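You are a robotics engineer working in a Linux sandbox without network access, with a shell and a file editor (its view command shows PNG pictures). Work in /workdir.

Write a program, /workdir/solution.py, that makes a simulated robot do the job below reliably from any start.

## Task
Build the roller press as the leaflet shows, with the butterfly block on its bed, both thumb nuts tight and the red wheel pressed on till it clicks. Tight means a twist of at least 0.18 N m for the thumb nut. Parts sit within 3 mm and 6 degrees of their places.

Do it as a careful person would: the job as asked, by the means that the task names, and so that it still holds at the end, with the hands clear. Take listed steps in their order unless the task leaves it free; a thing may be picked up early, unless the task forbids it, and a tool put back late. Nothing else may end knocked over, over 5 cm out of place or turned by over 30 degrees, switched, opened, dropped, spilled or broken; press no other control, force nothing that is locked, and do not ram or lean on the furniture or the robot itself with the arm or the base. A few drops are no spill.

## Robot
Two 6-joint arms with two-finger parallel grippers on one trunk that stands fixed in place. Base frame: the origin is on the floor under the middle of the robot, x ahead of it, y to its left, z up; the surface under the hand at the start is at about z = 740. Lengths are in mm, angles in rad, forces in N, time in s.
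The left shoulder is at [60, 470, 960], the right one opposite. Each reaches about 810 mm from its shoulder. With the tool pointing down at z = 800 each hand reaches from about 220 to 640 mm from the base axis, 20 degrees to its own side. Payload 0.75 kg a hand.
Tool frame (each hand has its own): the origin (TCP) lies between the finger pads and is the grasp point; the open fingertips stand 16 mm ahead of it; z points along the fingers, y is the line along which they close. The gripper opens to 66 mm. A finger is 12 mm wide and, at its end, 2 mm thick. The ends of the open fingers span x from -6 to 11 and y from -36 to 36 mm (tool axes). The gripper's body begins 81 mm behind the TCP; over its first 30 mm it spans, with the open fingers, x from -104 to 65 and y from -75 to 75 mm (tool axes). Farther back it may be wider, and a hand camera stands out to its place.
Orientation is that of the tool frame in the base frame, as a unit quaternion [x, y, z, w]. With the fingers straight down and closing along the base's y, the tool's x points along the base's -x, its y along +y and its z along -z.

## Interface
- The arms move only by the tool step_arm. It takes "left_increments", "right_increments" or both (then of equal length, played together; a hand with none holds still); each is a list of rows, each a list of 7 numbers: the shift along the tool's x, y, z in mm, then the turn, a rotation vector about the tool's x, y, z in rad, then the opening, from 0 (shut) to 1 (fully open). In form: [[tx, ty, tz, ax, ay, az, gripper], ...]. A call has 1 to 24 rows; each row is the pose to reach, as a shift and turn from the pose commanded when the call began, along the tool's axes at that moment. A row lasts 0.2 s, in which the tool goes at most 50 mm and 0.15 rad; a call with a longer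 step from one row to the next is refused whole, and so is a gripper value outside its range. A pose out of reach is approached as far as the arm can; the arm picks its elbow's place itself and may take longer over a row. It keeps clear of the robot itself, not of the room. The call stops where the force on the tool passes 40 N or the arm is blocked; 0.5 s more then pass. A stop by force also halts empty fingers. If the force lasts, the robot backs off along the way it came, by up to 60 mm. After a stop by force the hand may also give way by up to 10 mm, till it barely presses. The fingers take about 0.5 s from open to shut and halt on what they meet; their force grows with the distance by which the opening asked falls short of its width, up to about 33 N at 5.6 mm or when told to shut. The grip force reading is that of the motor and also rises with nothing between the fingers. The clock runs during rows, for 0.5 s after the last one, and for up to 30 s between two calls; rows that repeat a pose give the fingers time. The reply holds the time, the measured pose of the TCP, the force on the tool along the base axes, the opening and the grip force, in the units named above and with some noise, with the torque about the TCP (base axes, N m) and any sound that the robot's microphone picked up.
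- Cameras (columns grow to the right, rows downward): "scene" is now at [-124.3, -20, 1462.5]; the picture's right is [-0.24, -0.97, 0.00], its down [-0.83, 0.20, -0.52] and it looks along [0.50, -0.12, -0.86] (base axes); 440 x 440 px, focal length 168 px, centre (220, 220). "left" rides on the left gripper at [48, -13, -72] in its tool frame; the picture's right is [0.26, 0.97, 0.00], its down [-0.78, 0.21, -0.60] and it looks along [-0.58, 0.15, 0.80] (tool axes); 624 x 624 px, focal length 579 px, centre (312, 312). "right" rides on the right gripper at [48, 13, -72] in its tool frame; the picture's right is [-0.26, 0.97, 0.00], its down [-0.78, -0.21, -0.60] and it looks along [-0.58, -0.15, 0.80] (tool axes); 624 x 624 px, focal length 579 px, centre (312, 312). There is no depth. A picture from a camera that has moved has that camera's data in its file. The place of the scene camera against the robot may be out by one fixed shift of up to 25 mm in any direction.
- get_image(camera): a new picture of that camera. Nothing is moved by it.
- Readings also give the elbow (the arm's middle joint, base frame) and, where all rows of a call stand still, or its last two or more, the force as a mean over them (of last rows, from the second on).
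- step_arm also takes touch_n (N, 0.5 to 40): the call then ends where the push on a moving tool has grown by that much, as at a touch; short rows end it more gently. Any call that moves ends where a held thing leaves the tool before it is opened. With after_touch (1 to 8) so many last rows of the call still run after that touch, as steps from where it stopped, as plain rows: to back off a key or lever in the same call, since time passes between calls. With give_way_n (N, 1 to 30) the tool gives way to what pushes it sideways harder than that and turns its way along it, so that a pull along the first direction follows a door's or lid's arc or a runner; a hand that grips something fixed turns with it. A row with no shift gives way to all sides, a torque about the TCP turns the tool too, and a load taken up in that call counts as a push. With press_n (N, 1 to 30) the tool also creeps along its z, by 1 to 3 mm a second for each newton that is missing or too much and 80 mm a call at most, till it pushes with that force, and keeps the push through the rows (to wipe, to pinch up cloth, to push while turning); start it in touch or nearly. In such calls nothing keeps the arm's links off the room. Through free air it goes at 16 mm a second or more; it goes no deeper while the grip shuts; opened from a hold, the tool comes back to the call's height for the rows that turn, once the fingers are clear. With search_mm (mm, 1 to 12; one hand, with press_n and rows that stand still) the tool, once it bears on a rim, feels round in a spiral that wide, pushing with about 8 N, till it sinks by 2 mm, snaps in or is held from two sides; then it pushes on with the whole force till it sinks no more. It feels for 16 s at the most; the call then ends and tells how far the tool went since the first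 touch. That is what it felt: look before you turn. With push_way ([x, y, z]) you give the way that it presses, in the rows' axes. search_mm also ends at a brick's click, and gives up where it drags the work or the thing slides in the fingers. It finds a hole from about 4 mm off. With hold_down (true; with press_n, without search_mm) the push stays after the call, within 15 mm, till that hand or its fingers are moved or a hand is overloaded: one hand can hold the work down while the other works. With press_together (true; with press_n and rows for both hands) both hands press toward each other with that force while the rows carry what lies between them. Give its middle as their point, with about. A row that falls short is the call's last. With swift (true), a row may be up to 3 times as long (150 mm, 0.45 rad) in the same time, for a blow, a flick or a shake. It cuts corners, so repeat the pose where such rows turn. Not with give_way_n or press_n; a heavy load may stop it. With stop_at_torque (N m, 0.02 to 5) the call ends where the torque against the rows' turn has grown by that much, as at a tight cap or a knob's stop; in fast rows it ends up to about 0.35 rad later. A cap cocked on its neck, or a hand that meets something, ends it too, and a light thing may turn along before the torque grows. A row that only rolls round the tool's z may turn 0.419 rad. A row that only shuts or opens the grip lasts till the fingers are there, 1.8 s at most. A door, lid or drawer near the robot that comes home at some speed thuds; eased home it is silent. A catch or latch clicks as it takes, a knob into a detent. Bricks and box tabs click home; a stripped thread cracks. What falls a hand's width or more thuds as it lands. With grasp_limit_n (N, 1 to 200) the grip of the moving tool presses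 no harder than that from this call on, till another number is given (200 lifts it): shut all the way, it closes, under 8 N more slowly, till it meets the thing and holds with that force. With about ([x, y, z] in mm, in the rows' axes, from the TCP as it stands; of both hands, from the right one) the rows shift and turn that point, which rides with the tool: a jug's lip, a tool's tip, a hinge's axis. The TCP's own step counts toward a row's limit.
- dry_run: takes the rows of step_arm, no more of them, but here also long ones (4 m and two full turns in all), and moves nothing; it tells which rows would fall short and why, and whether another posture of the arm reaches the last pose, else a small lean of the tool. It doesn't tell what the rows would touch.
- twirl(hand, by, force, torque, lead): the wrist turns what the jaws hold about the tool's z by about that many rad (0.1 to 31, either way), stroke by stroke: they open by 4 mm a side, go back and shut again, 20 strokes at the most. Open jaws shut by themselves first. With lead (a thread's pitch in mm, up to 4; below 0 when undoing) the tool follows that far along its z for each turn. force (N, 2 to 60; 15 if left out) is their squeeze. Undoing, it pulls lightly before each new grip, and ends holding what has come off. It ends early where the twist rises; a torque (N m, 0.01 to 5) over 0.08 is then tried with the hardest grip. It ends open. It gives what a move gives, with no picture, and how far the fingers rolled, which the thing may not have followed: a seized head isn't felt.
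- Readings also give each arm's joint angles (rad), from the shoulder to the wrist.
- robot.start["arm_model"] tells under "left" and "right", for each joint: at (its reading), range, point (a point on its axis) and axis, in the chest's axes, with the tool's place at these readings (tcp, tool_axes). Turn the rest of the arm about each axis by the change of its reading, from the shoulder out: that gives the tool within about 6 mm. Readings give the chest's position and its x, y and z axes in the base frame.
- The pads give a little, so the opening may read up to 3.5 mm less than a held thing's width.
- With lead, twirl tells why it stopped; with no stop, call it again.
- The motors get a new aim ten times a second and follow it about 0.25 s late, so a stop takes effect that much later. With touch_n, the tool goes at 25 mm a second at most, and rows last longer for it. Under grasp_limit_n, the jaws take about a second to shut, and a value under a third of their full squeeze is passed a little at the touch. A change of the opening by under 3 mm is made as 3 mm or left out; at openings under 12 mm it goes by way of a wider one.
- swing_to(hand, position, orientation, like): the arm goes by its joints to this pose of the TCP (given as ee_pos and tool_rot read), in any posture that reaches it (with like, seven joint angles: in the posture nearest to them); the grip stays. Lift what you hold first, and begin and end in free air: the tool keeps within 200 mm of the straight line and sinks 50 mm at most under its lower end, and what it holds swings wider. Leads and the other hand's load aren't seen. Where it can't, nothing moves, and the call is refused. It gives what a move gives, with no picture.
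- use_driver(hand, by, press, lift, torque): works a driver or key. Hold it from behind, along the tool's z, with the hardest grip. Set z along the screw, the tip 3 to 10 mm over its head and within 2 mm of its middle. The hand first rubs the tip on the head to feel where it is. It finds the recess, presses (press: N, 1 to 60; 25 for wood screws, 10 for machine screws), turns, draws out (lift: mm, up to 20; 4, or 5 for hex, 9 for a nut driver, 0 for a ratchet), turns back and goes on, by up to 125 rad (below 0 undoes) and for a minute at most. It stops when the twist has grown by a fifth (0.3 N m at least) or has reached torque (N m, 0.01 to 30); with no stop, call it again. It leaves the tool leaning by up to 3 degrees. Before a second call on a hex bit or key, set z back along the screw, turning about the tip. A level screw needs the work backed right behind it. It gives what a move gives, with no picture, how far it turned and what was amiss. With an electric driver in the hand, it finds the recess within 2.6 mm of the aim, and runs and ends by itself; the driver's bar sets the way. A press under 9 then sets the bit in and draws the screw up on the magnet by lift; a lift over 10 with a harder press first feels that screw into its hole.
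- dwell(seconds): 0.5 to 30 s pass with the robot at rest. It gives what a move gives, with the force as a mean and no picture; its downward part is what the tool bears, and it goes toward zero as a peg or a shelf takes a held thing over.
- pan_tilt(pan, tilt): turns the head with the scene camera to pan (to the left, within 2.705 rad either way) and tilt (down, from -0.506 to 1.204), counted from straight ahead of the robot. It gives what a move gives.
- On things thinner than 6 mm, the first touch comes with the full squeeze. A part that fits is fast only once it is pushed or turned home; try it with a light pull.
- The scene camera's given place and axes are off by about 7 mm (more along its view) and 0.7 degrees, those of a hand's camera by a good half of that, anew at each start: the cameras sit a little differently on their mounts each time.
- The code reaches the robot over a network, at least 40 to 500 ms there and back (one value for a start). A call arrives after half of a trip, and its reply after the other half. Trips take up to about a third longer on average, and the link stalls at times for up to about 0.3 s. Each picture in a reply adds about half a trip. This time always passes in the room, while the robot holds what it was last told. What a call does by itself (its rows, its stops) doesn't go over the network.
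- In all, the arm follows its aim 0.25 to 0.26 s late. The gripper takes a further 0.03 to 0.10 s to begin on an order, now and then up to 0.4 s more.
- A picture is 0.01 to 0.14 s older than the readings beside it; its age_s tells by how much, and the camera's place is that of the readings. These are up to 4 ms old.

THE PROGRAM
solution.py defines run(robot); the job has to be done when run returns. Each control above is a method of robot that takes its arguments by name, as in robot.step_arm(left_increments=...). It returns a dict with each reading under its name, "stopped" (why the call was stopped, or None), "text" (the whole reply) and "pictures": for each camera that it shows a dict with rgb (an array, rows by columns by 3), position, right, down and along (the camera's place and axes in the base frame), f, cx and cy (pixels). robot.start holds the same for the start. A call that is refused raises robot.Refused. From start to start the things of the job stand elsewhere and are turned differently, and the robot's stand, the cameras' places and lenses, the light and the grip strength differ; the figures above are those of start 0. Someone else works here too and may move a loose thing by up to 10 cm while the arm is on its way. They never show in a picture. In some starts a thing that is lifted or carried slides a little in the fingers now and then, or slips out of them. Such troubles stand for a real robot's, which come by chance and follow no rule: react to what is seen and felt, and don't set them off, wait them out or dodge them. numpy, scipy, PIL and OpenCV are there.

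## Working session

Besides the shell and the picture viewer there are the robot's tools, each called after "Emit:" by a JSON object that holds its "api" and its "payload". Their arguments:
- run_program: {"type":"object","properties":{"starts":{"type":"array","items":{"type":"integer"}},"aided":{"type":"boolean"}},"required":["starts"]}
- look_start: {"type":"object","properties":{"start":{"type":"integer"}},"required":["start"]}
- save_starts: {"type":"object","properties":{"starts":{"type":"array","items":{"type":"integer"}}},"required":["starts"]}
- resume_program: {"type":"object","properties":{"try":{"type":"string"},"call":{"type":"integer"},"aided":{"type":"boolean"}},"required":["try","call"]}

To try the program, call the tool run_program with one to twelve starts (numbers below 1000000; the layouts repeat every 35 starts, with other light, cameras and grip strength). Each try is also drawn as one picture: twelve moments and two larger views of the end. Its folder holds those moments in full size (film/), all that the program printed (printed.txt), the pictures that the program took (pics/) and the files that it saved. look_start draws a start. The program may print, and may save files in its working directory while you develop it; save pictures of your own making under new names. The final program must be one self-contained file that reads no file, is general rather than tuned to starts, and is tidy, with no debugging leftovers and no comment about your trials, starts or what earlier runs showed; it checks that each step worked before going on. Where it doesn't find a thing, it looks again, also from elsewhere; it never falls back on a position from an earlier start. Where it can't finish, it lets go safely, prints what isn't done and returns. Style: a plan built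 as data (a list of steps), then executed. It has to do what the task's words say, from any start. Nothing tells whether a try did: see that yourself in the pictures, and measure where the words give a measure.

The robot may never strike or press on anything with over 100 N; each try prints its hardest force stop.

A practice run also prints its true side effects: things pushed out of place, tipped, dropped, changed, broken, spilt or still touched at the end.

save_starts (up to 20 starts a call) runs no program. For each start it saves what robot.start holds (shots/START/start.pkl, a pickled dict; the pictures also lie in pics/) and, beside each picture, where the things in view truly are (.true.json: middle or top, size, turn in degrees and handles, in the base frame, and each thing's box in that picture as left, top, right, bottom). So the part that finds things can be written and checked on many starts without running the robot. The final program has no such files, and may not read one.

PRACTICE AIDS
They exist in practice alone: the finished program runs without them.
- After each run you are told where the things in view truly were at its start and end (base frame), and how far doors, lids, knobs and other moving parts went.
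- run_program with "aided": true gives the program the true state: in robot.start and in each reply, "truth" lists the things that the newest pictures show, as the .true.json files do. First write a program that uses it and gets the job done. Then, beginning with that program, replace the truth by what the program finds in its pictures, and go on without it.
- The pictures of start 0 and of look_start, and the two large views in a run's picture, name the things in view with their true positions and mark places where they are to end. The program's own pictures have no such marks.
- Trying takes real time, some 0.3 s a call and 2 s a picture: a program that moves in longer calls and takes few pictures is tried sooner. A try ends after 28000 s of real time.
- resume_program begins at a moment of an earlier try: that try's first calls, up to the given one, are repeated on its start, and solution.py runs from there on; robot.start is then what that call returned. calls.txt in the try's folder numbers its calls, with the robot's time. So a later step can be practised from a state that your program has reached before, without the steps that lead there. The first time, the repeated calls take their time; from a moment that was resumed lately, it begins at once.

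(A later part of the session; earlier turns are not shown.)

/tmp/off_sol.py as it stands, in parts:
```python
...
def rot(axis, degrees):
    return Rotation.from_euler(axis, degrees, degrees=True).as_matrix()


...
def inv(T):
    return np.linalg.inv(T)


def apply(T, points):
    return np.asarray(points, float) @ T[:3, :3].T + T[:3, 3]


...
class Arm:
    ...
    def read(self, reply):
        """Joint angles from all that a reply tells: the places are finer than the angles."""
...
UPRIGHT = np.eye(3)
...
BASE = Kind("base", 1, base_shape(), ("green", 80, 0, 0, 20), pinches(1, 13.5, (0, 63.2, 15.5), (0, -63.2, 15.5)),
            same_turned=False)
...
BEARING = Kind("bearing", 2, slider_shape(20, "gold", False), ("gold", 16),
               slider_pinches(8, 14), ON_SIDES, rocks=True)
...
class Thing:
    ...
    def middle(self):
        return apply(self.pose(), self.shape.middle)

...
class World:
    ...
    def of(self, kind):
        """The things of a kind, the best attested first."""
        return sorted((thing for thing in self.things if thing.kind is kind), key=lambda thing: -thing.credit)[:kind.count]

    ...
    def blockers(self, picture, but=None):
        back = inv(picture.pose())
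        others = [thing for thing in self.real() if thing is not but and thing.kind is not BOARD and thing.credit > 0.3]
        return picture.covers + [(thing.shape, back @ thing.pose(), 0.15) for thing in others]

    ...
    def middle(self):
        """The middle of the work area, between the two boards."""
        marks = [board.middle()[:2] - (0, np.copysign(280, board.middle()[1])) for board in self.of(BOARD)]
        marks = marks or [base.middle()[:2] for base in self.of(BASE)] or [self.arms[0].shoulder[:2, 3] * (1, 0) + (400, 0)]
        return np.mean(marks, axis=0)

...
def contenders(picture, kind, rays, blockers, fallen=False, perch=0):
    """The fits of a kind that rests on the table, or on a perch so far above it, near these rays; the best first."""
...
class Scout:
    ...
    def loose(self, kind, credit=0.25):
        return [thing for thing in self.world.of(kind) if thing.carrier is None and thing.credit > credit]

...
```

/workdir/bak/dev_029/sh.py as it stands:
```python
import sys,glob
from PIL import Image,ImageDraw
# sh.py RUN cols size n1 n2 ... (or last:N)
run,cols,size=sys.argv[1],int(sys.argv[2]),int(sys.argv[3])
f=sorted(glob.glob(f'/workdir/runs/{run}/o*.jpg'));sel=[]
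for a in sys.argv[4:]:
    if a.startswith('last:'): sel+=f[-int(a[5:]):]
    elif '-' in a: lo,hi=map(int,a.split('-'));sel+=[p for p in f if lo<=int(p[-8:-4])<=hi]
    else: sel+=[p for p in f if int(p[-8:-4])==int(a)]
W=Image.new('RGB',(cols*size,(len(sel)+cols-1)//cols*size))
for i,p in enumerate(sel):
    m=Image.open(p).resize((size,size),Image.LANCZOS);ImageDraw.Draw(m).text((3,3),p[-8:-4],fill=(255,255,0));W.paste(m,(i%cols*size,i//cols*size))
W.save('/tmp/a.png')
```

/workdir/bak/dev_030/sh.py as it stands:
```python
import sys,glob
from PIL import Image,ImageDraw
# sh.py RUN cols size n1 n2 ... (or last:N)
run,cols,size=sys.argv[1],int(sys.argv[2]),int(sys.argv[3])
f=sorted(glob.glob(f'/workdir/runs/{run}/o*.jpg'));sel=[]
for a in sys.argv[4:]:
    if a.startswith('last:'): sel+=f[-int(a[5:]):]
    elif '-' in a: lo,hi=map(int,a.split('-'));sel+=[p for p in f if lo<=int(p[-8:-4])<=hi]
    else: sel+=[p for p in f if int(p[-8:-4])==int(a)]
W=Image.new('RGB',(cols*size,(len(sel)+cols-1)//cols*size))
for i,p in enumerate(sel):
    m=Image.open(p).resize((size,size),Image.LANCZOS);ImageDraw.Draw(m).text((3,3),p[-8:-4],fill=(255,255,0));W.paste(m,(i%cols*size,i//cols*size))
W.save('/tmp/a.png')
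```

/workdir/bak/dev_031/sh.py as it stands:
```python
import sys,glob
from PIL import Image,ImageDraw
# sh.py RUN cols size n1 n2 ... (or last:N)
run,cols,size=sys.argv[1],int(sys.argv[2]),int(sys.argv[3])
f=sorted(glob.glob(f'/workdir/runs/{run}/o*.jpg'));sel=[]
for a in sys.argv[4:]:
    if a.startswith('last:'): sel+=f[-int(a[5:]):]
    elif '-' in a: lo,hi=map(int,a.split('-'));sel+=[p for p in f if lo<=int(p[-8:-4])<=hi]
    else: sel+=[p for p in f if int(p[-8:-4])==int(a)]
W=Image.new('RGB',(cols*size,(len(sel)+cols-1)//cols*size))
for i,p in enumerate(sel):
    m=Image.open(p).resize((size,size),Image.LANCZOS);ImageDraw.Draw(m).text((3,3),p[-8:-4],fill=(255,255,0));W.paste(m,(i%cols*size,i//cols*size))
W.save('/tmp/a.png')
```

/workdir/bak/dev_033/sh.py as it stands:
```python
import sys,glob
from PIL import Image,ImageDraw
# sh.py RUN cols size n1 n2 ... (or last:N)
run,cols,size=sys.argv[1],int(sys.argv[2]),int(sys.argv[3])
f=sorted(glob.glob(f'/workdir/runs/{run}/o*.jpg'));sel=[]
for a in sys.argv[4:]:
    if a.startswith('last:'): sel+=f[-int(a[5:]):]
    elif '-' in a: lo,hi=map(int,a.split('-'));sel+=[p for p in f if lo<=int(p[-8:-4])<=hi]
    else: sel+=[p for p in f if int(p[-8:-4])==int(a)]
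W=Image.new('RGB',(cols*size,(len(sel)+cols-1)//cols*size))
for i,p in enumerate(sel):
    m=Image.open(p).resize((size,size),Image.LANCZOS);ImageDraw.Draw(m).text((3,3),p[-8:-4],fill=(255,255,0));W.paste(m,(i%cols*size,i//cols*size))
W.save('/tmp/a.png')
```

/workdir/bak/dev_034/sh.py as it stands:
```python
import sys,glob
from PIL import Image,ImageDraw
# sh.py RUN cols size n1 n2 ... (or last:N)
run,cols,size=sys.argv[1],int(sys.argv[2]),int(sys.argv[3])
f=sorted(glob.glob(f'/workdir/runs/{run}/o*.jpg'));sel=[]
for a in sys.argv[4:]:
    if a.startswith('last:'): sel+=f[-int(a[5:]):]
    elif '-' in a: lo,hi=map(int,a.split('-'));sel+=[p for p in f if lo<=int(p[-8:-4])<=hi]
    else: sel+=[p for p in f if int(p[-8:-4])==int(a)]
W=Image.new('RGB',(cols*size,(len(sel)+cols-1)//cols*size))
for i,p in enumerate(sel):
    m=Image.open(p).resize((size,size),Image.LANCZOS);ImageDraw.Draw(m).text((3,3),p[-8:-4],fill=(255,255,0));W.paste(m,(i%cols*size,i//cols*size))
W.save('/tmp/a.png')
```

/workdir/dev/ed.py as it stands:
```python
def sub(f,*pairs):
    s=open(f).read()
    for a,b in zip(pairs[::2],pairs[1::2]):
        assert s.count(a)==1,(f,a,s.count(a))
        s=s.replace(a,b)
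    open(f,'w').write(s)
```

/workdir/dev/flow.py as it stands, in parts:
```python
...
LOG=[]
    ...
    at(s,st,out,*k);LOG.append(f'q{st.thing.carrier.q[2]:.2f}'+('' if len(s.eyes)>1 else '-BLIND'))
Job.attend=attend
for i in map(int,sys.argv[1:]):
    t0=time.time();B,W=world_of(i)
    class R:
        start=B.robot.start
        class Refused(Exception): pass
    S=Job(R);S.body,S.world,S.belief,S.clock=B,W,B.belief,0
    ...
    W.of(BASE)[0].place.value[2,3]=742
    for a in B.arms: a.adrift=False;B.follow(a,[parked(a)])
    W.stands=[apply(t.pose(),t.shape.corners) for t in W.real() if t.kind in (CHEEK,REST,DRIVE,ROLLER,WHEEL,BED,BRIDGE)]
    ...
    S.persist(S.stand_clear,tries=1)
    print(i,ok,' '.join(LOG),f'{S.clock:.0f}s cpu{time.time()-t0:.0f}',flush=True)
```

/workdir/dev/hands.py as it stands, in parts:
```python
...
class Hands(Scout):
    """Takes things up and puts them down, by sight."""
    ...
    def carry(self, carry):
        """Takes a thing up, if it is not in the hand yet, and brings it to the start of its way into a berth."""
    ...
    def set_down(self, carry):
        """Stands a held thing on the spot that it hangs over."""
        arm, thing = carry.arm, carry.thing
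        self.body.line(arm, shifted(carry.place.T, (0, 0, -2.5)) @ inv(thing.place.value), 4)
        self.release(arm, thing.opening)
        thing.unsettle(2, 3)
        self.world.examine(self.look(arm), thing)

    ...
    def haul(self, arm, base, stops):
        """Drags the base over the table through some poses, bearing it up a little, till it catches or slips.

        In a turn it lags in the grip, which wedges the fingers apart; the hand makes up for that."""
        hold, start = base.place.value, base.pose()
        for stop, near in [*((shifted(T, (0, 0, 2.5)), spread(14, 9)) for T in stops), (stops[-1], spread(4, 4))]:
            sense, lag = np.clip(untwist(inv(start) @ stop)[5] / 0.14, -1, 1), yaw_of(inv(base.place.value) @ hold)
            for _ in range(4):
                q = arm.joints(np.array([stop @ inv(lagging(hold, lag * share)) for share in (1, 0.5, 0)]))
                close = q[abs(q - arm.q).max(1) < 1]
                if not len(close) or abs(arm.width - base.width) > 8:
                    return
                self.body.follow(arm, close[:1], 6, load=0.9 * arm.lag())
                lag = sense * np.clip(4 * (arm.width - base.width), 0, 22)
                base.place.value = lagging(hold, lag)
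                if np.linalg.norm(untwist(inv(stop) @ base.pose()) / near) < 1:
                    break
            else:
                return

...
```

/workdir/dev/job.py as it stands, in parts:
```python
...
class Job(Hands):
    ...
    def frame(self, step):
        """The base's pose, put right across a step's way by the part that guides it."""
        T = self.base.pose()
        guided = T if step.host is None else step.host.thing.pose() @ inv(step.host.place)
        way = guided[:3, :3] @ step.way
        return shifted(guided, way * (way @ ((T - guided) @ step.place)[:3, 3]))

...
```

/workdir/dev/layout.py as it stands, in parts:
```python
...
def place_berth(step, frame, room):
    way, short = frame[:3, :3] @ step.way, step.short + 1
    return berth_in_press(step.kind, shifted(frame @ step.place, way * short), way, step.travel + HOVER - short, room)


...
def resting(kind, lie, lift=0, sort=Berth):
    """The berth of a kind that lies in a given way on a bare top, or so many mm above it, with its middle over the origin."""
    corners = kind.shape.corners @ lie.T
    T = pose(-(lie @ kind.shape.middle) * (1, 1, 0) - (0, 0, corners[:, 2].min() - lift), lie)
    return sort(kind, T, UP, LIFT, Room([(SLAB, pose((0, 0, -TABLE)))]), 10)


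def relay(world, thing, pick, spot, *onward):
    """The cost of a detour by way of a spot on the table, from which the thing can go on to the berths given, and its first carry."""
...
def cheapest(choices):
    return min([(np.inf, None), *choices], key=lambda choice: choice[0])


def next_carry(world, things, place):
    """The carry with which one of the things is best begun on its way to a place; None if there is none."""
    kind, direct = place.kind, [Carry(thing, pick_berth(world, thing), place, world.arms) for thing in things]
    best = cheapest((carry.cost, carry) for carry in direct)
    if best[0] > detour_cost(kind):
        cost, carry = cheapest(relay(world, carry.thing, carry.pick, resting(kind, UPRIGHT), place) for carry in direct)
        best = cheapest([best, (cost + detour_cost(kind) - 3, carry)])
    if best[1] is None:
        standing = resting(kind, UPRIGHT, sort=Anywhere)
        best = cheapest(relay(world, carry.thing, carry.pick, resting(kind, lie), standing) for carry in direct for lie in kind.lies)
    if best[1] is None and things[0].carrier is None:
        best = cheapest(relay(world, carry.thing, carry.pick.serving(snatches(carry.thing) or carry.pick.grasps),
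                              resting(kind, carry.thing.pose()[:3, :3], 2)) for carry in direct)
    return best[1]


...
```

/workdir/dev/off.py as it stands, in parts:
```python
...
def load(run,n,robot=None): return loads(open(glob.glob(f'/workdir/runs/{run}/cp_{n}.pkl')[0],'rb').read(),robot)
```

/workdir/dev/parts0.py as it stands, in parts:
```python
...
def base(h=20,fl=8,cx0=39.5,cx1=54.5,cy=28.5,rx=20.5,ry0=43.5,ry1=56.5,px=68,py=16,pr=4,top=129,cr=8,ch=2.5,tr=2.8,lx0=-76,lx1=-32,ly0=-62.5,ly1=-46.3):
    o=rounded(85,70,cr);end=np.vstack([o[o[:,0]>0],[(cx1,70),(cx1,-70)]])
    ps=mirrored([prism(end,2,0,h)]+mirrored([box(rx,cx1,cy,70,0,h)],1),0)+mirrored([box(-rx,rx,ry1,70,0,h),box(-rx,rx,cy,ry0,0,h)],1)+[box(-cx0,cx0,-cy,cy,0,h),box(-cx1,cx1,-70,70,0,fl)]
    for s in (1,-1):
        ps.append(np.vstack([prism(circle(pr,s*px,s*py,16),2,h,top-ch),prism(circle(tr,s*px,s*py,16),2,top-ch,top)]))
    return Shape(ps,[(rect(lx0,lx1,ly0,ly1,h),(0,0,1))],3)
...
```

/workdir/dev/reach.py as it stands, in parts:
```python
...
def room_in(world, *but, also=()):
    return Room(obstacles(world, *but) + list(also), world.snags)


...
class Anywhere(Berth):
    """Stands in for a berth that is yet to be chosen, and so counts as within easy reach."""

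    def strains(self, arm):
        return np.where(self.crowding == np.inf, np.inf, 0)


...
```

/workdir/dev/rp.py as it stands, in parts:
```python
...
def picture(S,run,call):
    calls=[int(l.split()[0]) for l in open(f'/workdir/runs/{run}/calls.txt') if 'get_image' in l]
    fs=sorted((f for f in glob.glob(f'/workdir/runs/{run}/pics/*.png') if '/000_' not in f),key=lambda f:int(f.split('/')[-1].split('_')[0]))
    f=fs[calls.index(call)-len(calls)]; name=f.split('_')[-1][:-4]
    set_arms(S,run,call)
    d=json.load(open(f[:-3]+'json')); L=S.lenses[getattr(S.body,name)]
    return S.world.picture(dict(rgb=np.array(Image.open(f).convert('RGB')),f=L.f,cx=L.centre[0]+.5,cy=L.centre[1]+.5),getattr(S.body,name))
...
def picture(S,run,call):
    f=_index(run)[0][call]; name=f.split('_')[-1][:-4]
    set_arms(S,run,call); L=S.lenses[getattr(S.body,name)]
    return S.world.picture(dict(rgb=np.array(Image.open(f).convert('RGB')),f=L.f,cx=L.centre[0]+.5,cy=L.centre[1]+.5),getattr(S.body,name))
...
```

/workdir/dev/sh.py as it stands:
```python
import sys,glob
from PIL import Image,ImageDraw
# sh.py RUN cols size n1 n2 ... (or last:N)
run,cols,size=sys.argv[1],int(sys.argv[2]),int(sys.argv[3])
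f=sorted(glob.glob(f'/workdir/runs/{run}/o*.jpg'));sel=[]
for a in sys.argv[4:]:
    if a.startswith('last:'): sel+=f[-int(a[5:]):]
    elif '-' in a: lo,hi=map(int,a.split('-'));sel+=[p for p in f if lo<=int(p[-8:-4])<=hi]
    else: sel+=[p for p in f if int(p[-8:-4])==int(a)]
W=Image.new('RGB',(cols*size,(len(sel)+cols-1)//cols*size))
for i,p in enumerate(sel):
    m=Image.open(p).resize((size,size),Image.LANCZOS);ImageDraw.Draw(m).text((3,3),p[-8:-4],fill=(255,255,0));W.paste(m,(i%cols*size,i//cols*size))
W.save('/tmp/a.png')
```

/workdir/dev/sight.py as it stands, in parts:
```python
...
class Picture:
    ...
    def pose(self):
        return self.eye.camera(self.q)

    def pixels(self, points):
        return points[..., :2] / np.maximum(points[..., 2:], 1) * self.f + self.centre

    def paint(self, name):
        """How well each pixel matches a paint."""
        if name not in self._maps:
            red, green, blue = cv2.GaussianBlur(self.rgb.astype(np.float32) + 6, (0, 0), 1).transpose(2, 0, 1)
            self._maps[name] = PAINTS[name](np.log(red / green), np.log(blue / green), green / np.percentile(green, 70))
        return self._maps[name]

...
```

```bash
cd /workdir/dev && ls ../runs/034_start126/o03[3-9]*.jpg ../runs/034_start126/o04[0-2]*.jpg | xargs -n1 basename | tr '\n' ' '; python3 sh.py 034_start126 4 420 330-372
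```

```text
o0334.jpg o0338.jpg o0341.jpg o0344.jpg o0347.jpg o0350.jpg o0353.jpg o0356.jpg o0359.jpg o0362.jpg o0365.jpg o0368.jpg o0371.jpg o0374.jpg o0377.jpg o0380.jpg o0383.jpg o0386.jpg o0389.jpg o0392.jpg o0395.jpg o0398.jpg o0401.jpg o0404.jpg o0408.jpg o0411.jpg o0414.jpg o0417.jpg o0420.jpg o0423.jpg o0425.jpg o0427.jpg 
```

View /tmp/a.png

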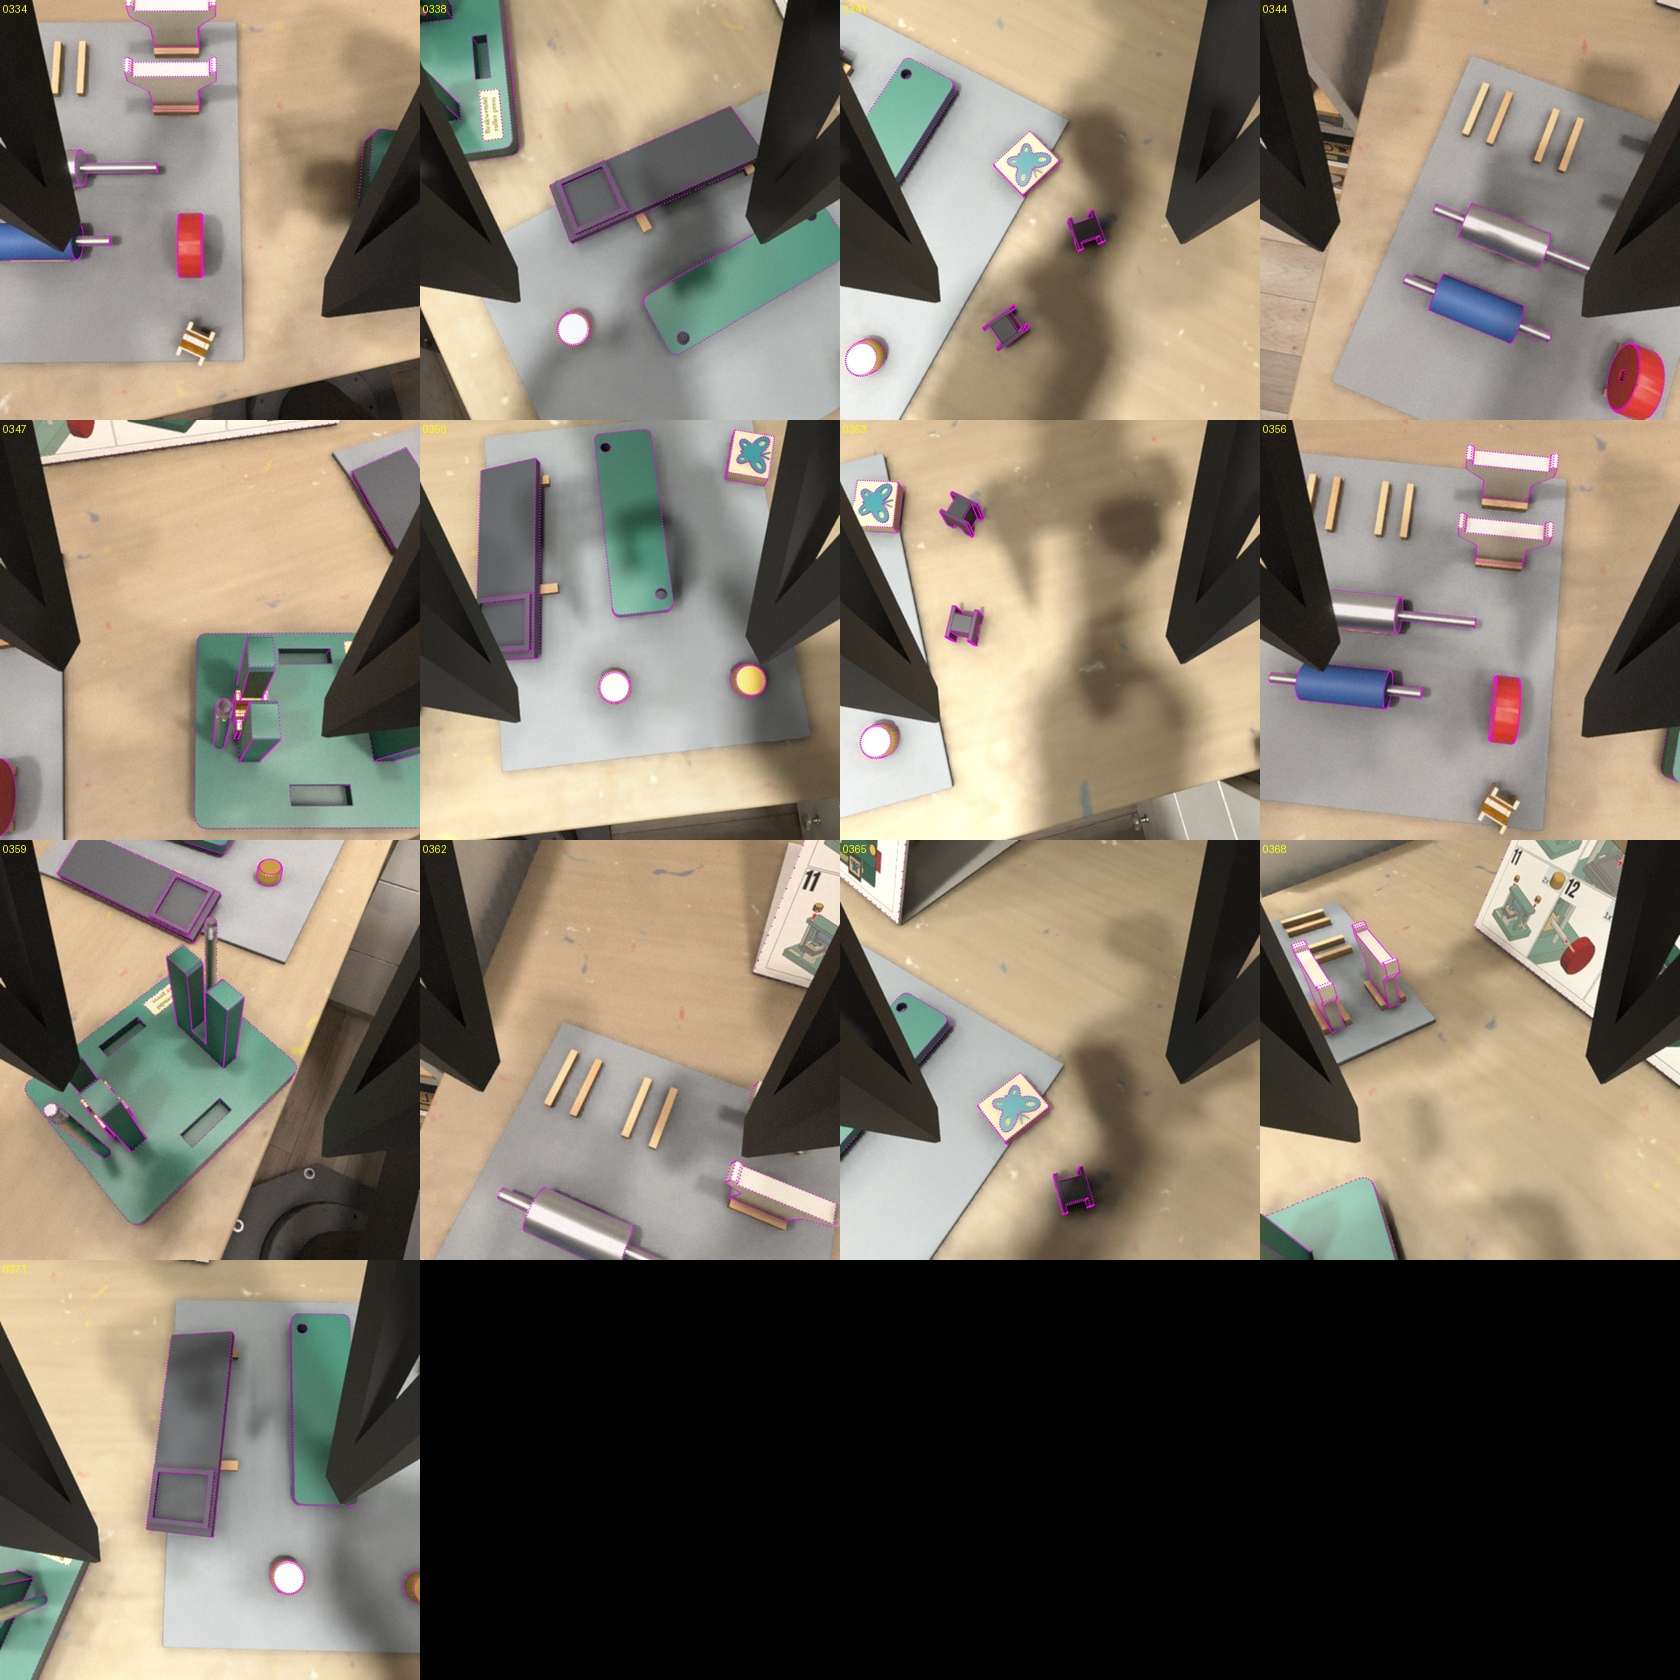

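```bash
cd /workdir/dev && cat sight.py | head -150; cat rp.py | head -40
```

```text
from parts import *
from belief import *


def ramp(x, none, full):
    return np.clip((x - none) / (full - none), 0, 1)


def glare(v):
    return np.maximum(ramp(v, 1.3, 1.5), ramp(v, 1.03, 1.15) * ramp(v / v.max(), 0.8, 0.9))


PAINTS = {
    "green": lambda r, b, v: ramp(r, -0.08, -0.25) * ramp(b, 0.25, 0.1),
    "teal": lambda r, b, v: ramp(r, -0.15, -0.4) * ramp(b, -0.3, -0.15) * ramp(b, 0.45, 0.3),
    "gold": lambda r, b, v: np.maximum(ramp(b, -0.35, -0.6) * ramp(r, 0.8, 0.55), 0.85 * glare(v)),
    "blue": lambda r, b, v: ramp(b, 0.1, 0.25) * ramp(r, -0.05, -0.2),
    "red": lambda r, b, v: ramp(r, 0.35, 0.6),
    "warm": lambda r, b, v: ramp(r - b, 0, 0.15) * ramp(r, -0.2, -0.1),
    "white": lambda r, b, v: ramp(v, 0.25, 0.55) * ramp(abs(r - b - 0.2), 0.6, 0.3) * ramp(r, -0.2, -0.1),
    "paper": lambda r, b, v: ramp(v, 0.6, 1.1) * ramp(abs(r - b - 0.1), 0.35, 0.15),
    "steel": lambda r, b, v: ramp(np.hypot(r, b), 0.5, 0.25),
    "grey": lambda r, b, v: ramp(r - b, 0.24, 0.12) * ramp(v, 0.3, 0.55) * ramp(r, -0.3, -0.15),
    "dark": lambda r, b, v: (0.45 + 0.55 * ramp(v, 0.95, 0.65)) * ramp(v, 1.2, 1) * ramp(np.hypot(r, b), 0.45, 0.25),
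    "black": lambda r, b, v: (0.3 * ramp(v, 0.7, 0.45) + 0.7 * ramp(v, 0.95, 0.78)) * ramp(np.hypot(r, b), 0.5, 0.3),
}


class Picture:
    """One picture, and the fitting of shapes to its edges. Poses here are in the camera's frame."""

    def __init__(self, data, eye, covers):
        self.rgb, self.eye, self.q, self.covers = data["rgb"], eye, eye.q, covers
        self.f, self.centre = data["f"], np.array([data["cx"], data["cy"]]) - 0.5
        self.size = np.array(self.rgb.shape[1::-1])
        self.tones = cv2.GaussianBlur(16 * np.sqrt(self.rgb.astype(np.float32) + 8), (0, 0), 0.7)
        self._maps = {}

    def pose(self):
        return self.eye.camera(self.q)

    def pixels(self, points):
        return points[..., :2] / np.maximum(points[..., 2:], 1) * self.f + self.centre

    def paint(self, name):
        """How well each pixel matches a paint."""
        if name not in self._maps:
            red, green, blue = cv2.GaussianBlur(self.rgb.astype(np.float32) + 6, (0, 0), 1).transpose(2, 0, 1)
            self._maps[name] = PAINTS[name](np.log(red / green), np.log(blue / green), green / np.percentile(green, 70))
        return self._maps[name]

    def slopes(self):
        """How clearly an edge runs across each of eight directions at each pixel."""
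        if "slopes" not in self._maps:
            gx, gy = cv2.Sobel(self.tones, -1, 1, 0) / 8, cv2.Sobel(self.tones, -1, 0, 1) / 8
            xx, xy, yy = (cv2.GaussianBlur((a * b).sum(2), (0, 0), 0.8) for a, b in ((gx, gx), (gx, gy), (gy, gy)))
            total = np.sqrt(xx + yy)
            sharp = np.maximum(total - 0.7 * cv2.GaussianBlur(total, (0, 0), 3) - 0.4, 0)
            clear = sharp / (sharp + 2)
            self._maps["slopes"] = [clear * ((xx * c * c + 2 * xy * c * s + yy * s * s) / (xx + yy + 1e-3)) ** 4
                                    for c, s in circle(1, n=16)[:8].astype(np.float32)]
        return self._maps["slopes"]

    def shows(self, points, blockers):
        """Which points lie within the picture with nothing in front of them."""
        u = self.pixels(points)
        clear = (points[:, 2] > 15) & (u > 3).all(1) & (u < self.size - 4).all(1)
        for solid, T, grow in blockers:
            middle = apply(T, solid.middle)
            along = np.clip(points @ middle / (points * points).sum(1), 0, 1)
            k = np.flatnonzero(clear & (np.linalg.norm(along[:, None] * points - middle, axis=1) < solid.radius + grow))
            if len(k):
                back = inv(T)
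                clear[k] = ~solid.hides(back[:3, 3], apply(back, points[k]), grow)
        return clear

    def edge_lines(self, shape, T, blockers, most=400):
        """For the edge points in view: pixel, normal, weight, and how the pose moves them along the normal."""
        k, outline = shape.edges_from(inv(T)[:3, 3])
        total = len(k)
        keep = np.flatnonzero(self.shows(apply(T, shape.points[k]), blockers))
        share = len(keep) / max(total, 1)
        keep = keep[np.unique(np.linspace(0, len(keep) - 1, min(most, len(keep))).astype(int))]
        k, P = k[keep], apply(T, shape.points[k[keep]])
        u = self.pixels(P)
        t = unit(self.pixels(P + 0.05 * shape.along[k] @ T[:3, :3].T) - u + 1e-12)
        n = np.c_[-t[:, 1], t[:, 0]]
        g = self.f / P[:, 2:] * np.c_[n, -(n * P[:, :2]).sum(1) / P[:, 2]] @ T[:3, :3]
        J = np.c_[g, np.cross(shape.points[k], g)]
        if shape.spin is not None:
            J[:, 3 + shape.spin] = 0
        return u, n, np.where(outline[keep], 1, 0.5), J, share

    def peaks(self, u, n, reach):
        """The sharpest edges that cross each normal within reach: their offsets and how clear they are."""
        s = np.arange(-reach - 3, reach + 3.1, 0.5)
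        lines = u[:, None] + s[:, None] * n[:, None]
        across = []
        for side in (-2, -1, 0, 1, 2):
            at = (lines + side * (n[:, None, ::-1] * (1, -1))).astype(np.float32)
            across.append(cv2.remap(self.tones, at[..., 0], at[..., 1], cv2.INTER_LINEAR, borderMode=cv2.BORDER_REPLICATE))
        change = np.array(across)[:, :, 4:] - np.array(across)[:, :, :-4]
        slope = np.linalg.norm(change.mean(0), axis=2) / 2
        steady = 2 * slope / (np.linalg.norm(change, axis=3).mean(0) + 0.3)
        before, here, after = slope[:, 3:-5], slope[:, 4:-4], slope[:, 5:-3]
        sharp = np.maximum(here - 0.7 * np.minimum(slope[:, :-8], slope[:, 8:]), 0) * steady[:, 4:-4] ** 2
        clear = np.where((here >= before) & (here > after), sharp ** 2 / (sharp ** 2 + 6), 0)
        offset = s[6:-6] + 0.25 * (before - after) / np.minimum(before - 2 * here + after, -1e-6)
        best = np.argsort(-clear, axis=1)[:, :int(2 + reach / 3)]
        clear = np.take_along_axis(clear, best, 1)
        return np.where(clear > 0, np.take_along_axis(offset, best, 1), 0), clear

    def fit(self, shape, start, cov, blockers, guess=None, known=False):
        """The pose near start, within the doubt cov, at which the shape's edges lie best on the picture's.

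        The paint counts for little if it is known what the thing is."""
        stiff, root = inv(cov), np.linalg.cholesky(cov)
        rng = np.random.default_rng(0)
        T = start if guess is None else guess
        for wide in (1, 0.25, 0, 0):
            u, n, weight, J, share = self.edge_lines(shape, T, blockers, 150 if wide else 400)
            if len(u) < 15:
                return None
            home = untwist(inv(T) @ start)
            blur = wide * np.percentile(np.linalg.norm(J @ root, axis=1), 80)
            if wide and blur < 0.6:
                continue
            offset, clear = self.peaks(u, n, min(int(2.5 * blur + 2.5), 60))
            worth = weight[:, None] * clear * min(1, 60 / weight.sum())
            tries = np.zeros((1, 6))
            if wide:
                tries = np.vstack([tries, wide * rng.normal(size=(500, 6)) * rng.uniform(0.3, 1.4, (500, 1)) @ root.T])
            for sigma, keep in zip(np.geomspace(max(blur / 2.5, 0.9), 0.7, 6), (40, 40, 20, 20, 10, 10)):
                miss = offset - (tries @ J.T)[..., None]
                near = worth * np.exp(-0.5 * np.minimum((miss / sigma) ** 2, 50))
                score = near.max(2).sum(1) - 0.25 * ((tries - home) @ stiff * (tries - home)).sum(1)
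                top = np.argsort(-score)[:keep]
                nearest = near[top].argmax(2)[..., None]
                w = np.take_along_axis(near[top], nearest, 2)[..., 0] / (0.7 * sigma) ** 2
                miss = np.take_along_axis(miss[top], nearest, 2)[..., 0]
                information = J.T * w[:, None] @ J
                pull = (w * miss) @ J
                step = np.linalg.solve(information + stiff, (pull + (home - tries[top]) @ stiff)[..., None])[..., 0]
                tries = tries[top] + step
            T = T @ twist(tries[0])
        moved = untwist(inv(start) @ T)
        hit = (clear * np.exp(-0.5 * (offset - J @ tries[0][:, None]) ** 2 / 0.9 ** 2)).max(1)
        overall, across = hit @ weight / weight.sum(), weight * (circle(1, n=12)[:6] @ n.T) ** 4
        edges = np.sqrt(overall * ((across @ hit + 4 * overall) / (across.sum(1) + 4)).min())
        return Fit(T, information[0], pull[0] + information[0] @ (moved - step[0]), edges,
"""Offline replay: exec(open('rp.py').read()); S=load(run,n); pic=picture(S,run,call)"""
exec(open('off.py').read())
import json
def set_arms(S,run,call):
    m=np.loadtxt(f'/workdir/runs/{run}/motors.txt')
    for a in S.body.arms:
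        r=m[(m[:,0]<call)&(m[:,1]==(a.name=='left'))][-1]; a.q,a.aim,a.width=r[2:8],r[8:14],r[26]
def picture(S,run,call):
    calls=[int(l.split()[0]) for l in open(f'/workdir/runs/{run}/calls.txt') if 'get_image' in l]
    fs=sorted((f for f in glob.glob(f'/workdir/runs/{run}/pics/*.png') if '/000_' not in f),key=lambda f:int(f.split('/')[-1].split('_')[0]))
    f=fs[calls.index(call)-len(calls)]; name=f.split('_')[-1][:-4]
    set_arms(S,run,call)
    d=json.load(open(f[:-3]+'json')); L=S.lenses[getattr(S.body,name)]
    return S.world.picture(dict(rgb=np.array(Image.open(f).convert('RGB')),f=L.f,cx=L.centre[0]+.5,cy=L.centre[1]+.5),getattr(S.body,name))
def zoom(S,pic,things,k=4,half=130,gamma=.6,at=None):
    c=pic.pixels(apply(inv(pic.pose()),things[0].middle() if at is None else at)).astype(int).clip(half,624-half)
    im=(255*(pic.rgb/255)**gamma).astype(np.uint8)[c[1]-half:c[1]+half,c[0]-half:c[0]+half]
    im=cv2.resize(im,None,fx=k,fy=k,interpolation=cv2.INTER_CUBIC); raw=im.copy()
    for t in things:
        u=pic.edge_lines(t.shape,inv(pic.pose())@t.pose(),S.world.blockers(pic,t),600)[0]
        for p in (u-c+half+.5)*k-.5: cv2.circle(im,tuple((p*16).astype(int)),16,(255,0,255),-1,cv2.LINE_AA,4)
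    return raw[::-1,::-1],im[::-1,::-1]
import functools as _ft
@_ft.cache
def _index(run):
    calls=[(int(l.split()[0])) for l in open(f'/workdir/runs/{run}/calls.txt') if 'get_image' in l]
    fs=sorted((f for f in glob.glob(f'/workdir/runs/{run}/pics/*.png') if '/000_' not in f),key=lambda f:int(f.split('/')[-1].split('_')[0]))
    return dict(zip(calls[::-1],fs[::-1])),np.loadtxt(f'/workdir/runs/{run}/motors.txt')
def set_arms(S,run,call):
    m=_index(run)[1]
    for a in S.body.arms:
        r=m[(m[:,0]<call)&(m[:,1]==(a.name=='left'))]
        if len(r): r=r[-1]; a.q,a.aim,a.width=r[2:8],r[8:14],r[26]
def picture(S,run,call):
    f=_index(run)[0][call]; name=f.split('_')[-1][:-4]
    set_arms(S,run,call); L=S.lenses[getattr(S.body,name)]
    return S.world.picture(dict(rgb=np.array(Image.open(f).convert('RGB')),f=L.f,cx=L.centre[0]+.5,cy=L.centre[1]+.5),getattr(S.body,name))
def cps(run): return sorted(int(f.split('_')[-1][:-4]) for f in glob.glob(f'/workdir/runs/{run}/cp_*.pkl'))
```

```bash
cd /workdir/dev && sed -n 150,260p sight.py; cat > /tmp/t.py <<'EOF'
exec(open('rp.py').read())
run = '034_start126'
S = load(run, 329)
ims = []
for call in (334, 356, 423):
    pic = picture(S, run, call)
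    at = np.array([304.8, 190.1, 756.4])
    ray = apply(inv(pic.pose()), at); ray /= ray[2]
    g = pic.rgb[..., 1]
    print(call, 'p70', np.percentile(g, 70), [(round(f.edges, 2), round(f.paint, 2), round(f.quality, 2), round(f.verdict, 2)) for f in contenders(pic, BEARING, [ray], S.world.blockers(pic))][:3])
    c = pic.pixels(ray * 100).astype(int).clip(40, 584)
    cut = lambda im: cv2.resize(im[c[1] - 40:c[1] + 40, c[0] - 40:c[0] + 40], None, fx=5, fy=5, interpolation=cv2.INTER_NEAREST)
    ims.append(np.vstack([cut(pic.rgb), np.dstack([cut((255 * pic.paint('gold')).astype(np.uint8))] * 3)]))
Image.fromarray(np.hstack(ims)).save('/tmp/a.png')
EOF
python3 - < /tmp/t.py
```

```text
        return Fit(T, information[0], pull[0] + information[0] @ (moved - step[0]), edges,
                   max(self.paint_match(shape, T, blockers), 0.7 * known), share, moved @ stiff @ moved)

    def paint_match(self, shape, T, blockers):
        k = shape.spots_from(inv(T)[:3, 3])
        k = k[self.shows(apply(T, shape.spots[k]), blockers)]
        x, y = self.pixels(apply(T, shape.spots[k])).round().astype(int).T
        shares = [(self.paint(name)[y, x][shape.paint[k] == name]) for name in set(shape.paint[k])]
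        weights = [np.sqrt(len(share)) for share in shares]
        return np.average([share.mean() for share in shares], weights=weights) if shares else 0.5

    def stray_edges(self, shape, T):
        """How much edge there is within a shape's outline that is none of its own."""
        inside, off = np.zeros_like(self.rgb[..., 0]), np.ones_like(self.rgb[..., 0])
        for piece in shape.pieces:
            cv2.fillConvexPoly(inside, cv2.convexHull(self.pixels(apply(T, piece)).round().astype(np.int32)), 1)
        k, scale = shape.edges_from(inv(T)[:3, 3])[0], self.f / apply(T, shape.middle)[2]
        ends = shape.points[k, None] + shape.along[k, None] * [[-0.8], [0.8]]
        cv2.polylines(off, self.pixels(apply(T, ends)).round().astype(np.int32), False, 0)
        stray = (cv2.erode(inside, np.ones((7, 7))) > 0) & (cv2.distanceTransform(off, cv2.DIST_L2, 3) > 1.5 + scale / 2)
        return (np.max(self.slopes(), axis=0)[stray & ~self.covered()] ** 2).sum() / scale

    def scan(self, shape, poses, odds, count):
        """Slides the shape over the picture near each pose; gives the best few with their scores."""
        radius = shape.radius * self.f / apply(poses[0], shape.middle)[2]
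        cell = max(1, round(2 ** (round(2 * np.log2(radius / 18)) / 2)))
        reach, names = int(0.8 * radius / cell) + 2, sorted(set(shape.paint) - {""})
        maps = self._coarse(cell, names)
        edges, spots = (np.array(k) for k in zip(*(shape.glance(eye) for eye in inv(poses)[:, :3, 3])))
        turned = lambda points: points @ poses[:, :3, :3].transpose(0, 2, 1) + poses[:, None, :3, 3]
        u = self.pixels(turned(shape.points[edges]))
        t = self.pixels(turned(shape.points[edges] + 0.1 * shape.along[edges])) - u
        layer = np.round(np.arctan2(t[..., 0], -t[..., 1]) / (np.pi / 8)).astype(int) % 8
        windows = np.lib.stride_tricks.sliding_window_view(maps, (2 * reach + 1,) * 2, axis=(1, 2))

        def mean(layers, at):
            x, y = np.moveaxis(np.clip(((at + 0.5) // cell).astype(int) + 48 - reach, 0, windows.shape[1] - 1), -1, 0)
            return sum(windows[layers[:, i], y[:, i], x[:, i]] for i in range(layers.shape[1])) / layers.shape[1]

        paint = mean(8 + np.searchsorted(names, shape.paint[spots]), self.pixels(turned(shape.spots[spots])))
        scores = (mean(layer, u) * paint ** 2).reshape(len(poses), -1) * np.c_[odds]
        found = []
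        for i in np.argsort(-scores.max(1))[:8 * count]:
            y, x = np.divmod(scores[i].argmax(), 2 * reach + 1)
            depth = apply(poses[i], shape.middle)[2]
            T = shifted(poses[i], np.array([x - reach, y - reach, 0]) * cell * depth / self.f)
            if len(found) < count and all(shape_gap(shape, T, other) > 0.22 for _, other in found):
                found.append((scores[i].max(), T))
        return found

    def covered(self):
        """Where the robot fills the picture."""
        if "covered" not in self._maps:
            mask = np.zeros(self.rgb.shape[:2], np.uint8)
            for solid, T, _ in self.covers:
                for piece in solid.pieces:
                    points = apply(T, piece)
                    if (points[:, 2] > 5).all():
                        cv2.fillConvexPoly(mask, cv2.convexHull(self.pixels(points).astype(np.int32)), 1)
            self._maps["covered"] = cv2.dilate(mask, np.ones((9, 9))) > 0
        return self._maps["covered"]

    def _coarse(self, cell, names):
        layers = []
        for name in [*range(8), *names]:
            if (name, cell) not in self._maps:
                painted = isinstance(name, str)
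                fine = self.paint(name) if painted else cv2.dilate(self.slopes()[name], np.ones((cell | 1, cell | 1)))
                unseen = 0.6 if painted else 0.15
                fine = np.where(self.covered(), np.float32(unseen), fine)
                small = cv2.resize(fine, None, fx=1 / cell, fy=1 / cell, interpolation=cv2.INTER_AREA)
                self._maps[name, cell] = np.pad(cv2.GaussianBlur(small, (0, 0), 0.8), 48, constant_values=unseen)
            layers.append(self._maps[name, cell])
        return np.array(layers)

    def blobs(self, name, radius, wanted):
        """The middles of patches of a paint, of about this radius in pixels."""
        paint = cv2.resize(self.paint(name) * ~self.covered(), None, fx=0.25, fy=0.25, interpolation=cv2.INTER_AREA)
        busy = cv2.resize(np.max(self.slopes(), axis=0), paint.shape[::-1], interpolation=cv2.INTER_AREA)
        full = cv2.GaussianBlur(paint, (0, 0), radius / 10)
        heat = full * cv2.GaussianBlur(busy * cv2.dilate(paint, np.ones((3, 3))), (0, 0), radius / 7) * (full > 0.2)
        while heat.max() > 0.004:
            y, x = np.unravel_index(heat.argmax(), heat.shape)
            cv2.circle(heat, (int(x), int(y)), int(radius / 4) + 1, 0, -1)
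            ray = np.r_[(np.array([x, y]) * 4 + 1.5 - self.centre) / self.f, 1]
            if wanted(ray):
                yield ray


def shape_gap(shape, A, B):
    """How unlike two poses of a shape are, in radii."""
    step = untwist(inv(A) @ B)
    turn = np.linalg.norm(step[3:])
    if shape.spin is not None:
        turn = np.linalg.norm(A[:3, shape.spin] - B[:3, shape.spin])
    return turn + np.linalg.norm(apply(A, shape.middle) - apply(B, shape.middle)) / shape.radius


class Fit:
    """A pose fitted to a picture: how sure it is, and how well edges and paint bear it out."""

    def __init__(self, T, information, pull, edges, paint, share, surprise):
        self.T, self.information, self.pull = T, information, pull
        self.edges, self.paint, self.share, self.surprise = edges, paint, share, surprise
        self.quality = edges * min(1, paint / 0.8)
        self.good = self.quality > 0.45 and surprise < 40
        self.verdict = self.quality - 0.4 if surprise < 40 else -0.3
334 p70 175.0 [(np.float64(0.79), np.float64(0.46), np.float64(0.45), np.float64(0.09)), (np.float64(0.63), np.float64(0.51), np.float64(0.4), np.float64(0.01)), (np.float64(0.79), np.float64(0.5), np.float64(0.5), np.float64(0.01))]
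356 p70 169.0 [(np.float64(0.46), np.float64(0.53), np.float64(0.3), np.float64(-0.09))]
423 p70 182.0 [(np.float64(0.8), np.float64(0.59), np.float64(0.59), np.float64(0.22)), (np.float64(0.8), np.float64(0.58), np.float64(0.58), np.float64(0.22)), (np.float64(0.8), np.float64(0.58), np.float64(0.58), np.float64(0.22))]
```

View /tmp/a.png

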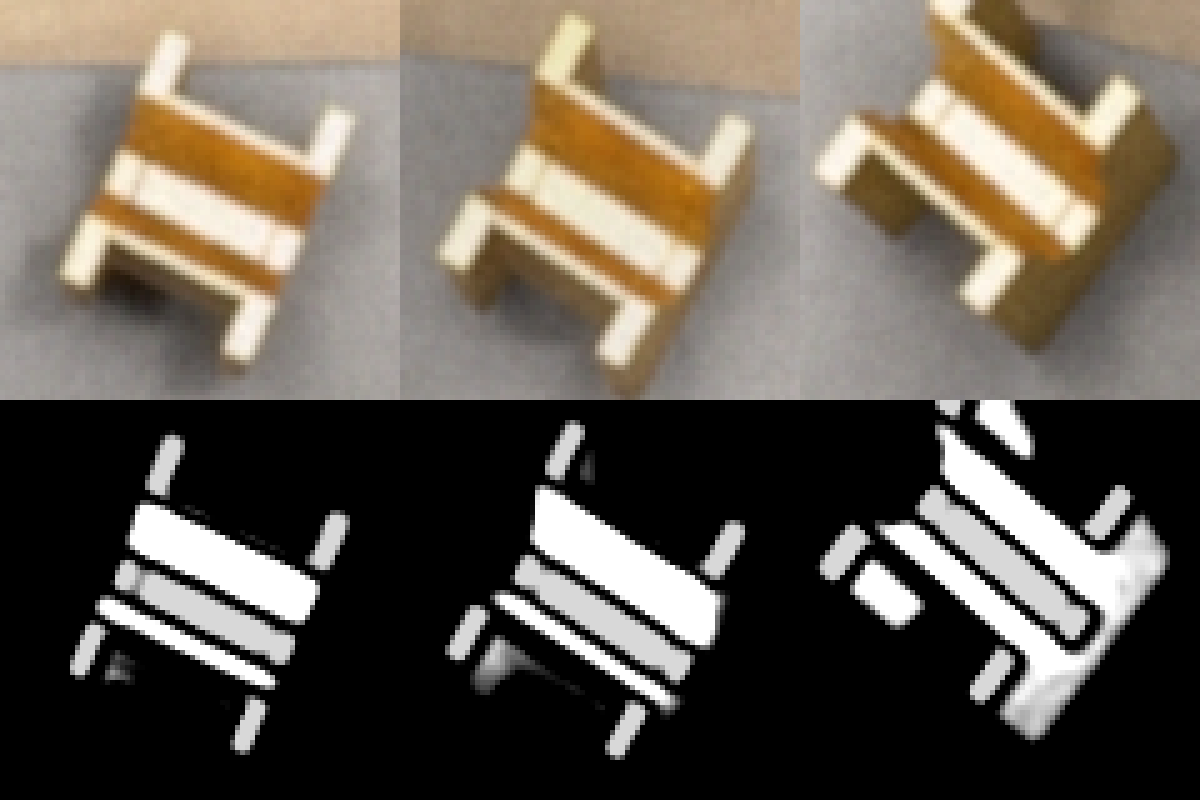

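```bash
cd /workdir/dev && cat > /tmp/t.py <<'EOF'
from ed import sub
sub('reach.py', '''    """Stands in for a berth that is yet to be chosen, and so counts as within easy reach."""

    def strains(self, arm):
        return np.where(self.crowding == np.inf, np.inf, 0)''', '''    """Stands in for a berth that is yet to be chosen, and so counts as within easy reach of the arms given."""

    def __init__(self, arms, *berth):
        super().__init__(*berth)
        self.arms = arms

    def strains(self, arm):
        return np.where((self.crowding < np.inf) | np.isnan(self.crowding), 0 if arm in self.arms else np.inf, np.inf)'''.replace('(self.crowding < np.inf) | np.isnan(self.crowding), 0 if arm in self.arms else np.inf, np.inf', '(self.crowding != np.inf) & (arm in self.arms), 0, np.inf'))
sub('layout.py', '''    if best[1] is None:
        standing = resting(kind, UPRIGHT, sort=Anywhere)
        best = cheapest(relay(world, carry.thing, carry.pick, resting(kind, lie), standing) for carry in direct for lie in kind.lies)
''', '''    for arms in ([arm for arm in world.arms if place.best(arm)[1].min() < np.inf], world.arms):
        if best[1] is None:
            standing = resting(kind, UPRIGHT, sort=functools.partial(Anywhere, arms))
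            best = cheapest(relay(world, carry.thing, carry.pick, resting(kind, lie), standing) for carry in direct for lie in kind.lies)
''')
sub('hands.py', 'np.clip(4 * (arm.width - base.width), 0, 22)', 'np.clip(5 * (arm.width - base.width - 1.2), 0, 25)')
sub('flow.py', "for i in map(int,sys.argv[1:]):\n", "for arg in sys.argv[1:]:\n    i,*SITE=[int(v) for v in arg.split(',')]\n",
 "    for a in B.arms: a.adrift=False", "    if SITE: W.of(BASE)[0].place.value=pose((*SITE[:2],742),rot('z',SITE[2]));J.choose_site=lambda *a:None\n    for a in B.arms: a.adrift=False",
 "print(i,ok,", "print(arg,ok,",
 "Job.attend=attend\n", "Job.attend=attend\nsd=Hands.set_down\ndef set_down(s,c):\n    sd(s,c);LOG.append('@%.0f,%.0f'%tuple(c.thing.middle()[:2]))\nHands.set_down=set_down\n")
EOF
python3 - < /tmp/t.py; grep -n "class Anywhere" -A10 reach.py; cat fakeworld.py; cat > /tmp/t.py <<'EOF'
exec(open('rp.py').read())
import time
run = '034_start148'
S = load(run, 993)
step = S.steps[14]
W = S.world
def chain_for(step):
    thing = S.loose(step.kind)[0]
    for k in range(4):
        t0 = time.time()
        place = place_berth(step, S.frame(step), room_in(W, thing))
        c = next_carry(W, [thing], place)
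        if c is None: print('none'); return
        print(step.kind.name, c.arm.name, 'cost', round(c.cost, 1), 'to', c.place.T[:3, 3].round(), 'final' if c.place.T is place.T else '', round(time.time() - t0, 1), 's')
        if c.place.T is place.T: return
        thing.place.value = c.place.T.copy()
chain_for(step); chain_for(S.steps[15])
EOF
python3 - < /tmp/t.py
```

```text
201:class Anywhere(Berth):
202-    """Stands in for a berth that is yet to be chosen, and so counts as within easy reach of the arms given."""
203-
204-    def __init__(self, arms, *berth):
205-        super().__init__(*berth)
206-        self.arms = arms
207-
208-    def strains(self, arm):
209-        return np.where((self.crowding != np.inf) & (arm in self.arms), 0, np.inf)
210-
211-
from dv import *
from layout import *
from truth import *
def world_of(i):
    B=fake(pickle.load(open(f'/workdir/shots/{i}/start.pkl','rb')));W=World(B.belief,B.arms);o=origin(i)
    T=truth(i)
    def add(k,P): t=Thing(k,B.belief,P,spread(1,1));t.credit=1;W.things.append(t)
    ch=[t for t in T if t['name']=='slotted cheek'][0];yl=ch['yaw']
    for t in T:
        k=kind_of(t['name'])
        if k is None or k is WHEEL: continue
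        R=rot('z',yl if k in(DRIVE,ROLLER) else t['yaw'])
        if t['tilt']>60 and k is PRESSER: R=rot('z',t['yaw'])@rot('y',90)
        P=pose(t['centre']-R@k.shape.middle,R)
        if k.rocks: P[2,3]=max(P[2,3],740)+(3 if 4<t['tilt']<60 else 0)
        add(k,P)
    top=W.of(ROLLER)[0].pose()
    add(WHEEL,top@pose((124,-5,10)))
    add(BOARD,top@pose((40,55,-21),rot('z',90)));add(BOARD,pose((o[0],o[1]-280,740)));add(LEAFLET,pose((o[0]+190,o[1]+30,740)))
    return B,W
thumb nut right cost 4.5 to [553.  20. 740.]  4.0 s
thumb nut left cost 2.6 to [373. 180. 740.]  0.8 s
thumb nut left cost 0.4 to [378.  73. 861.] final 0.1 s
wheel left cost 5.6 to [ 373. -180.  765.]  3.2 s
wheel right cost 4.9 to [414. -86. 791.] final 0.2 s
```

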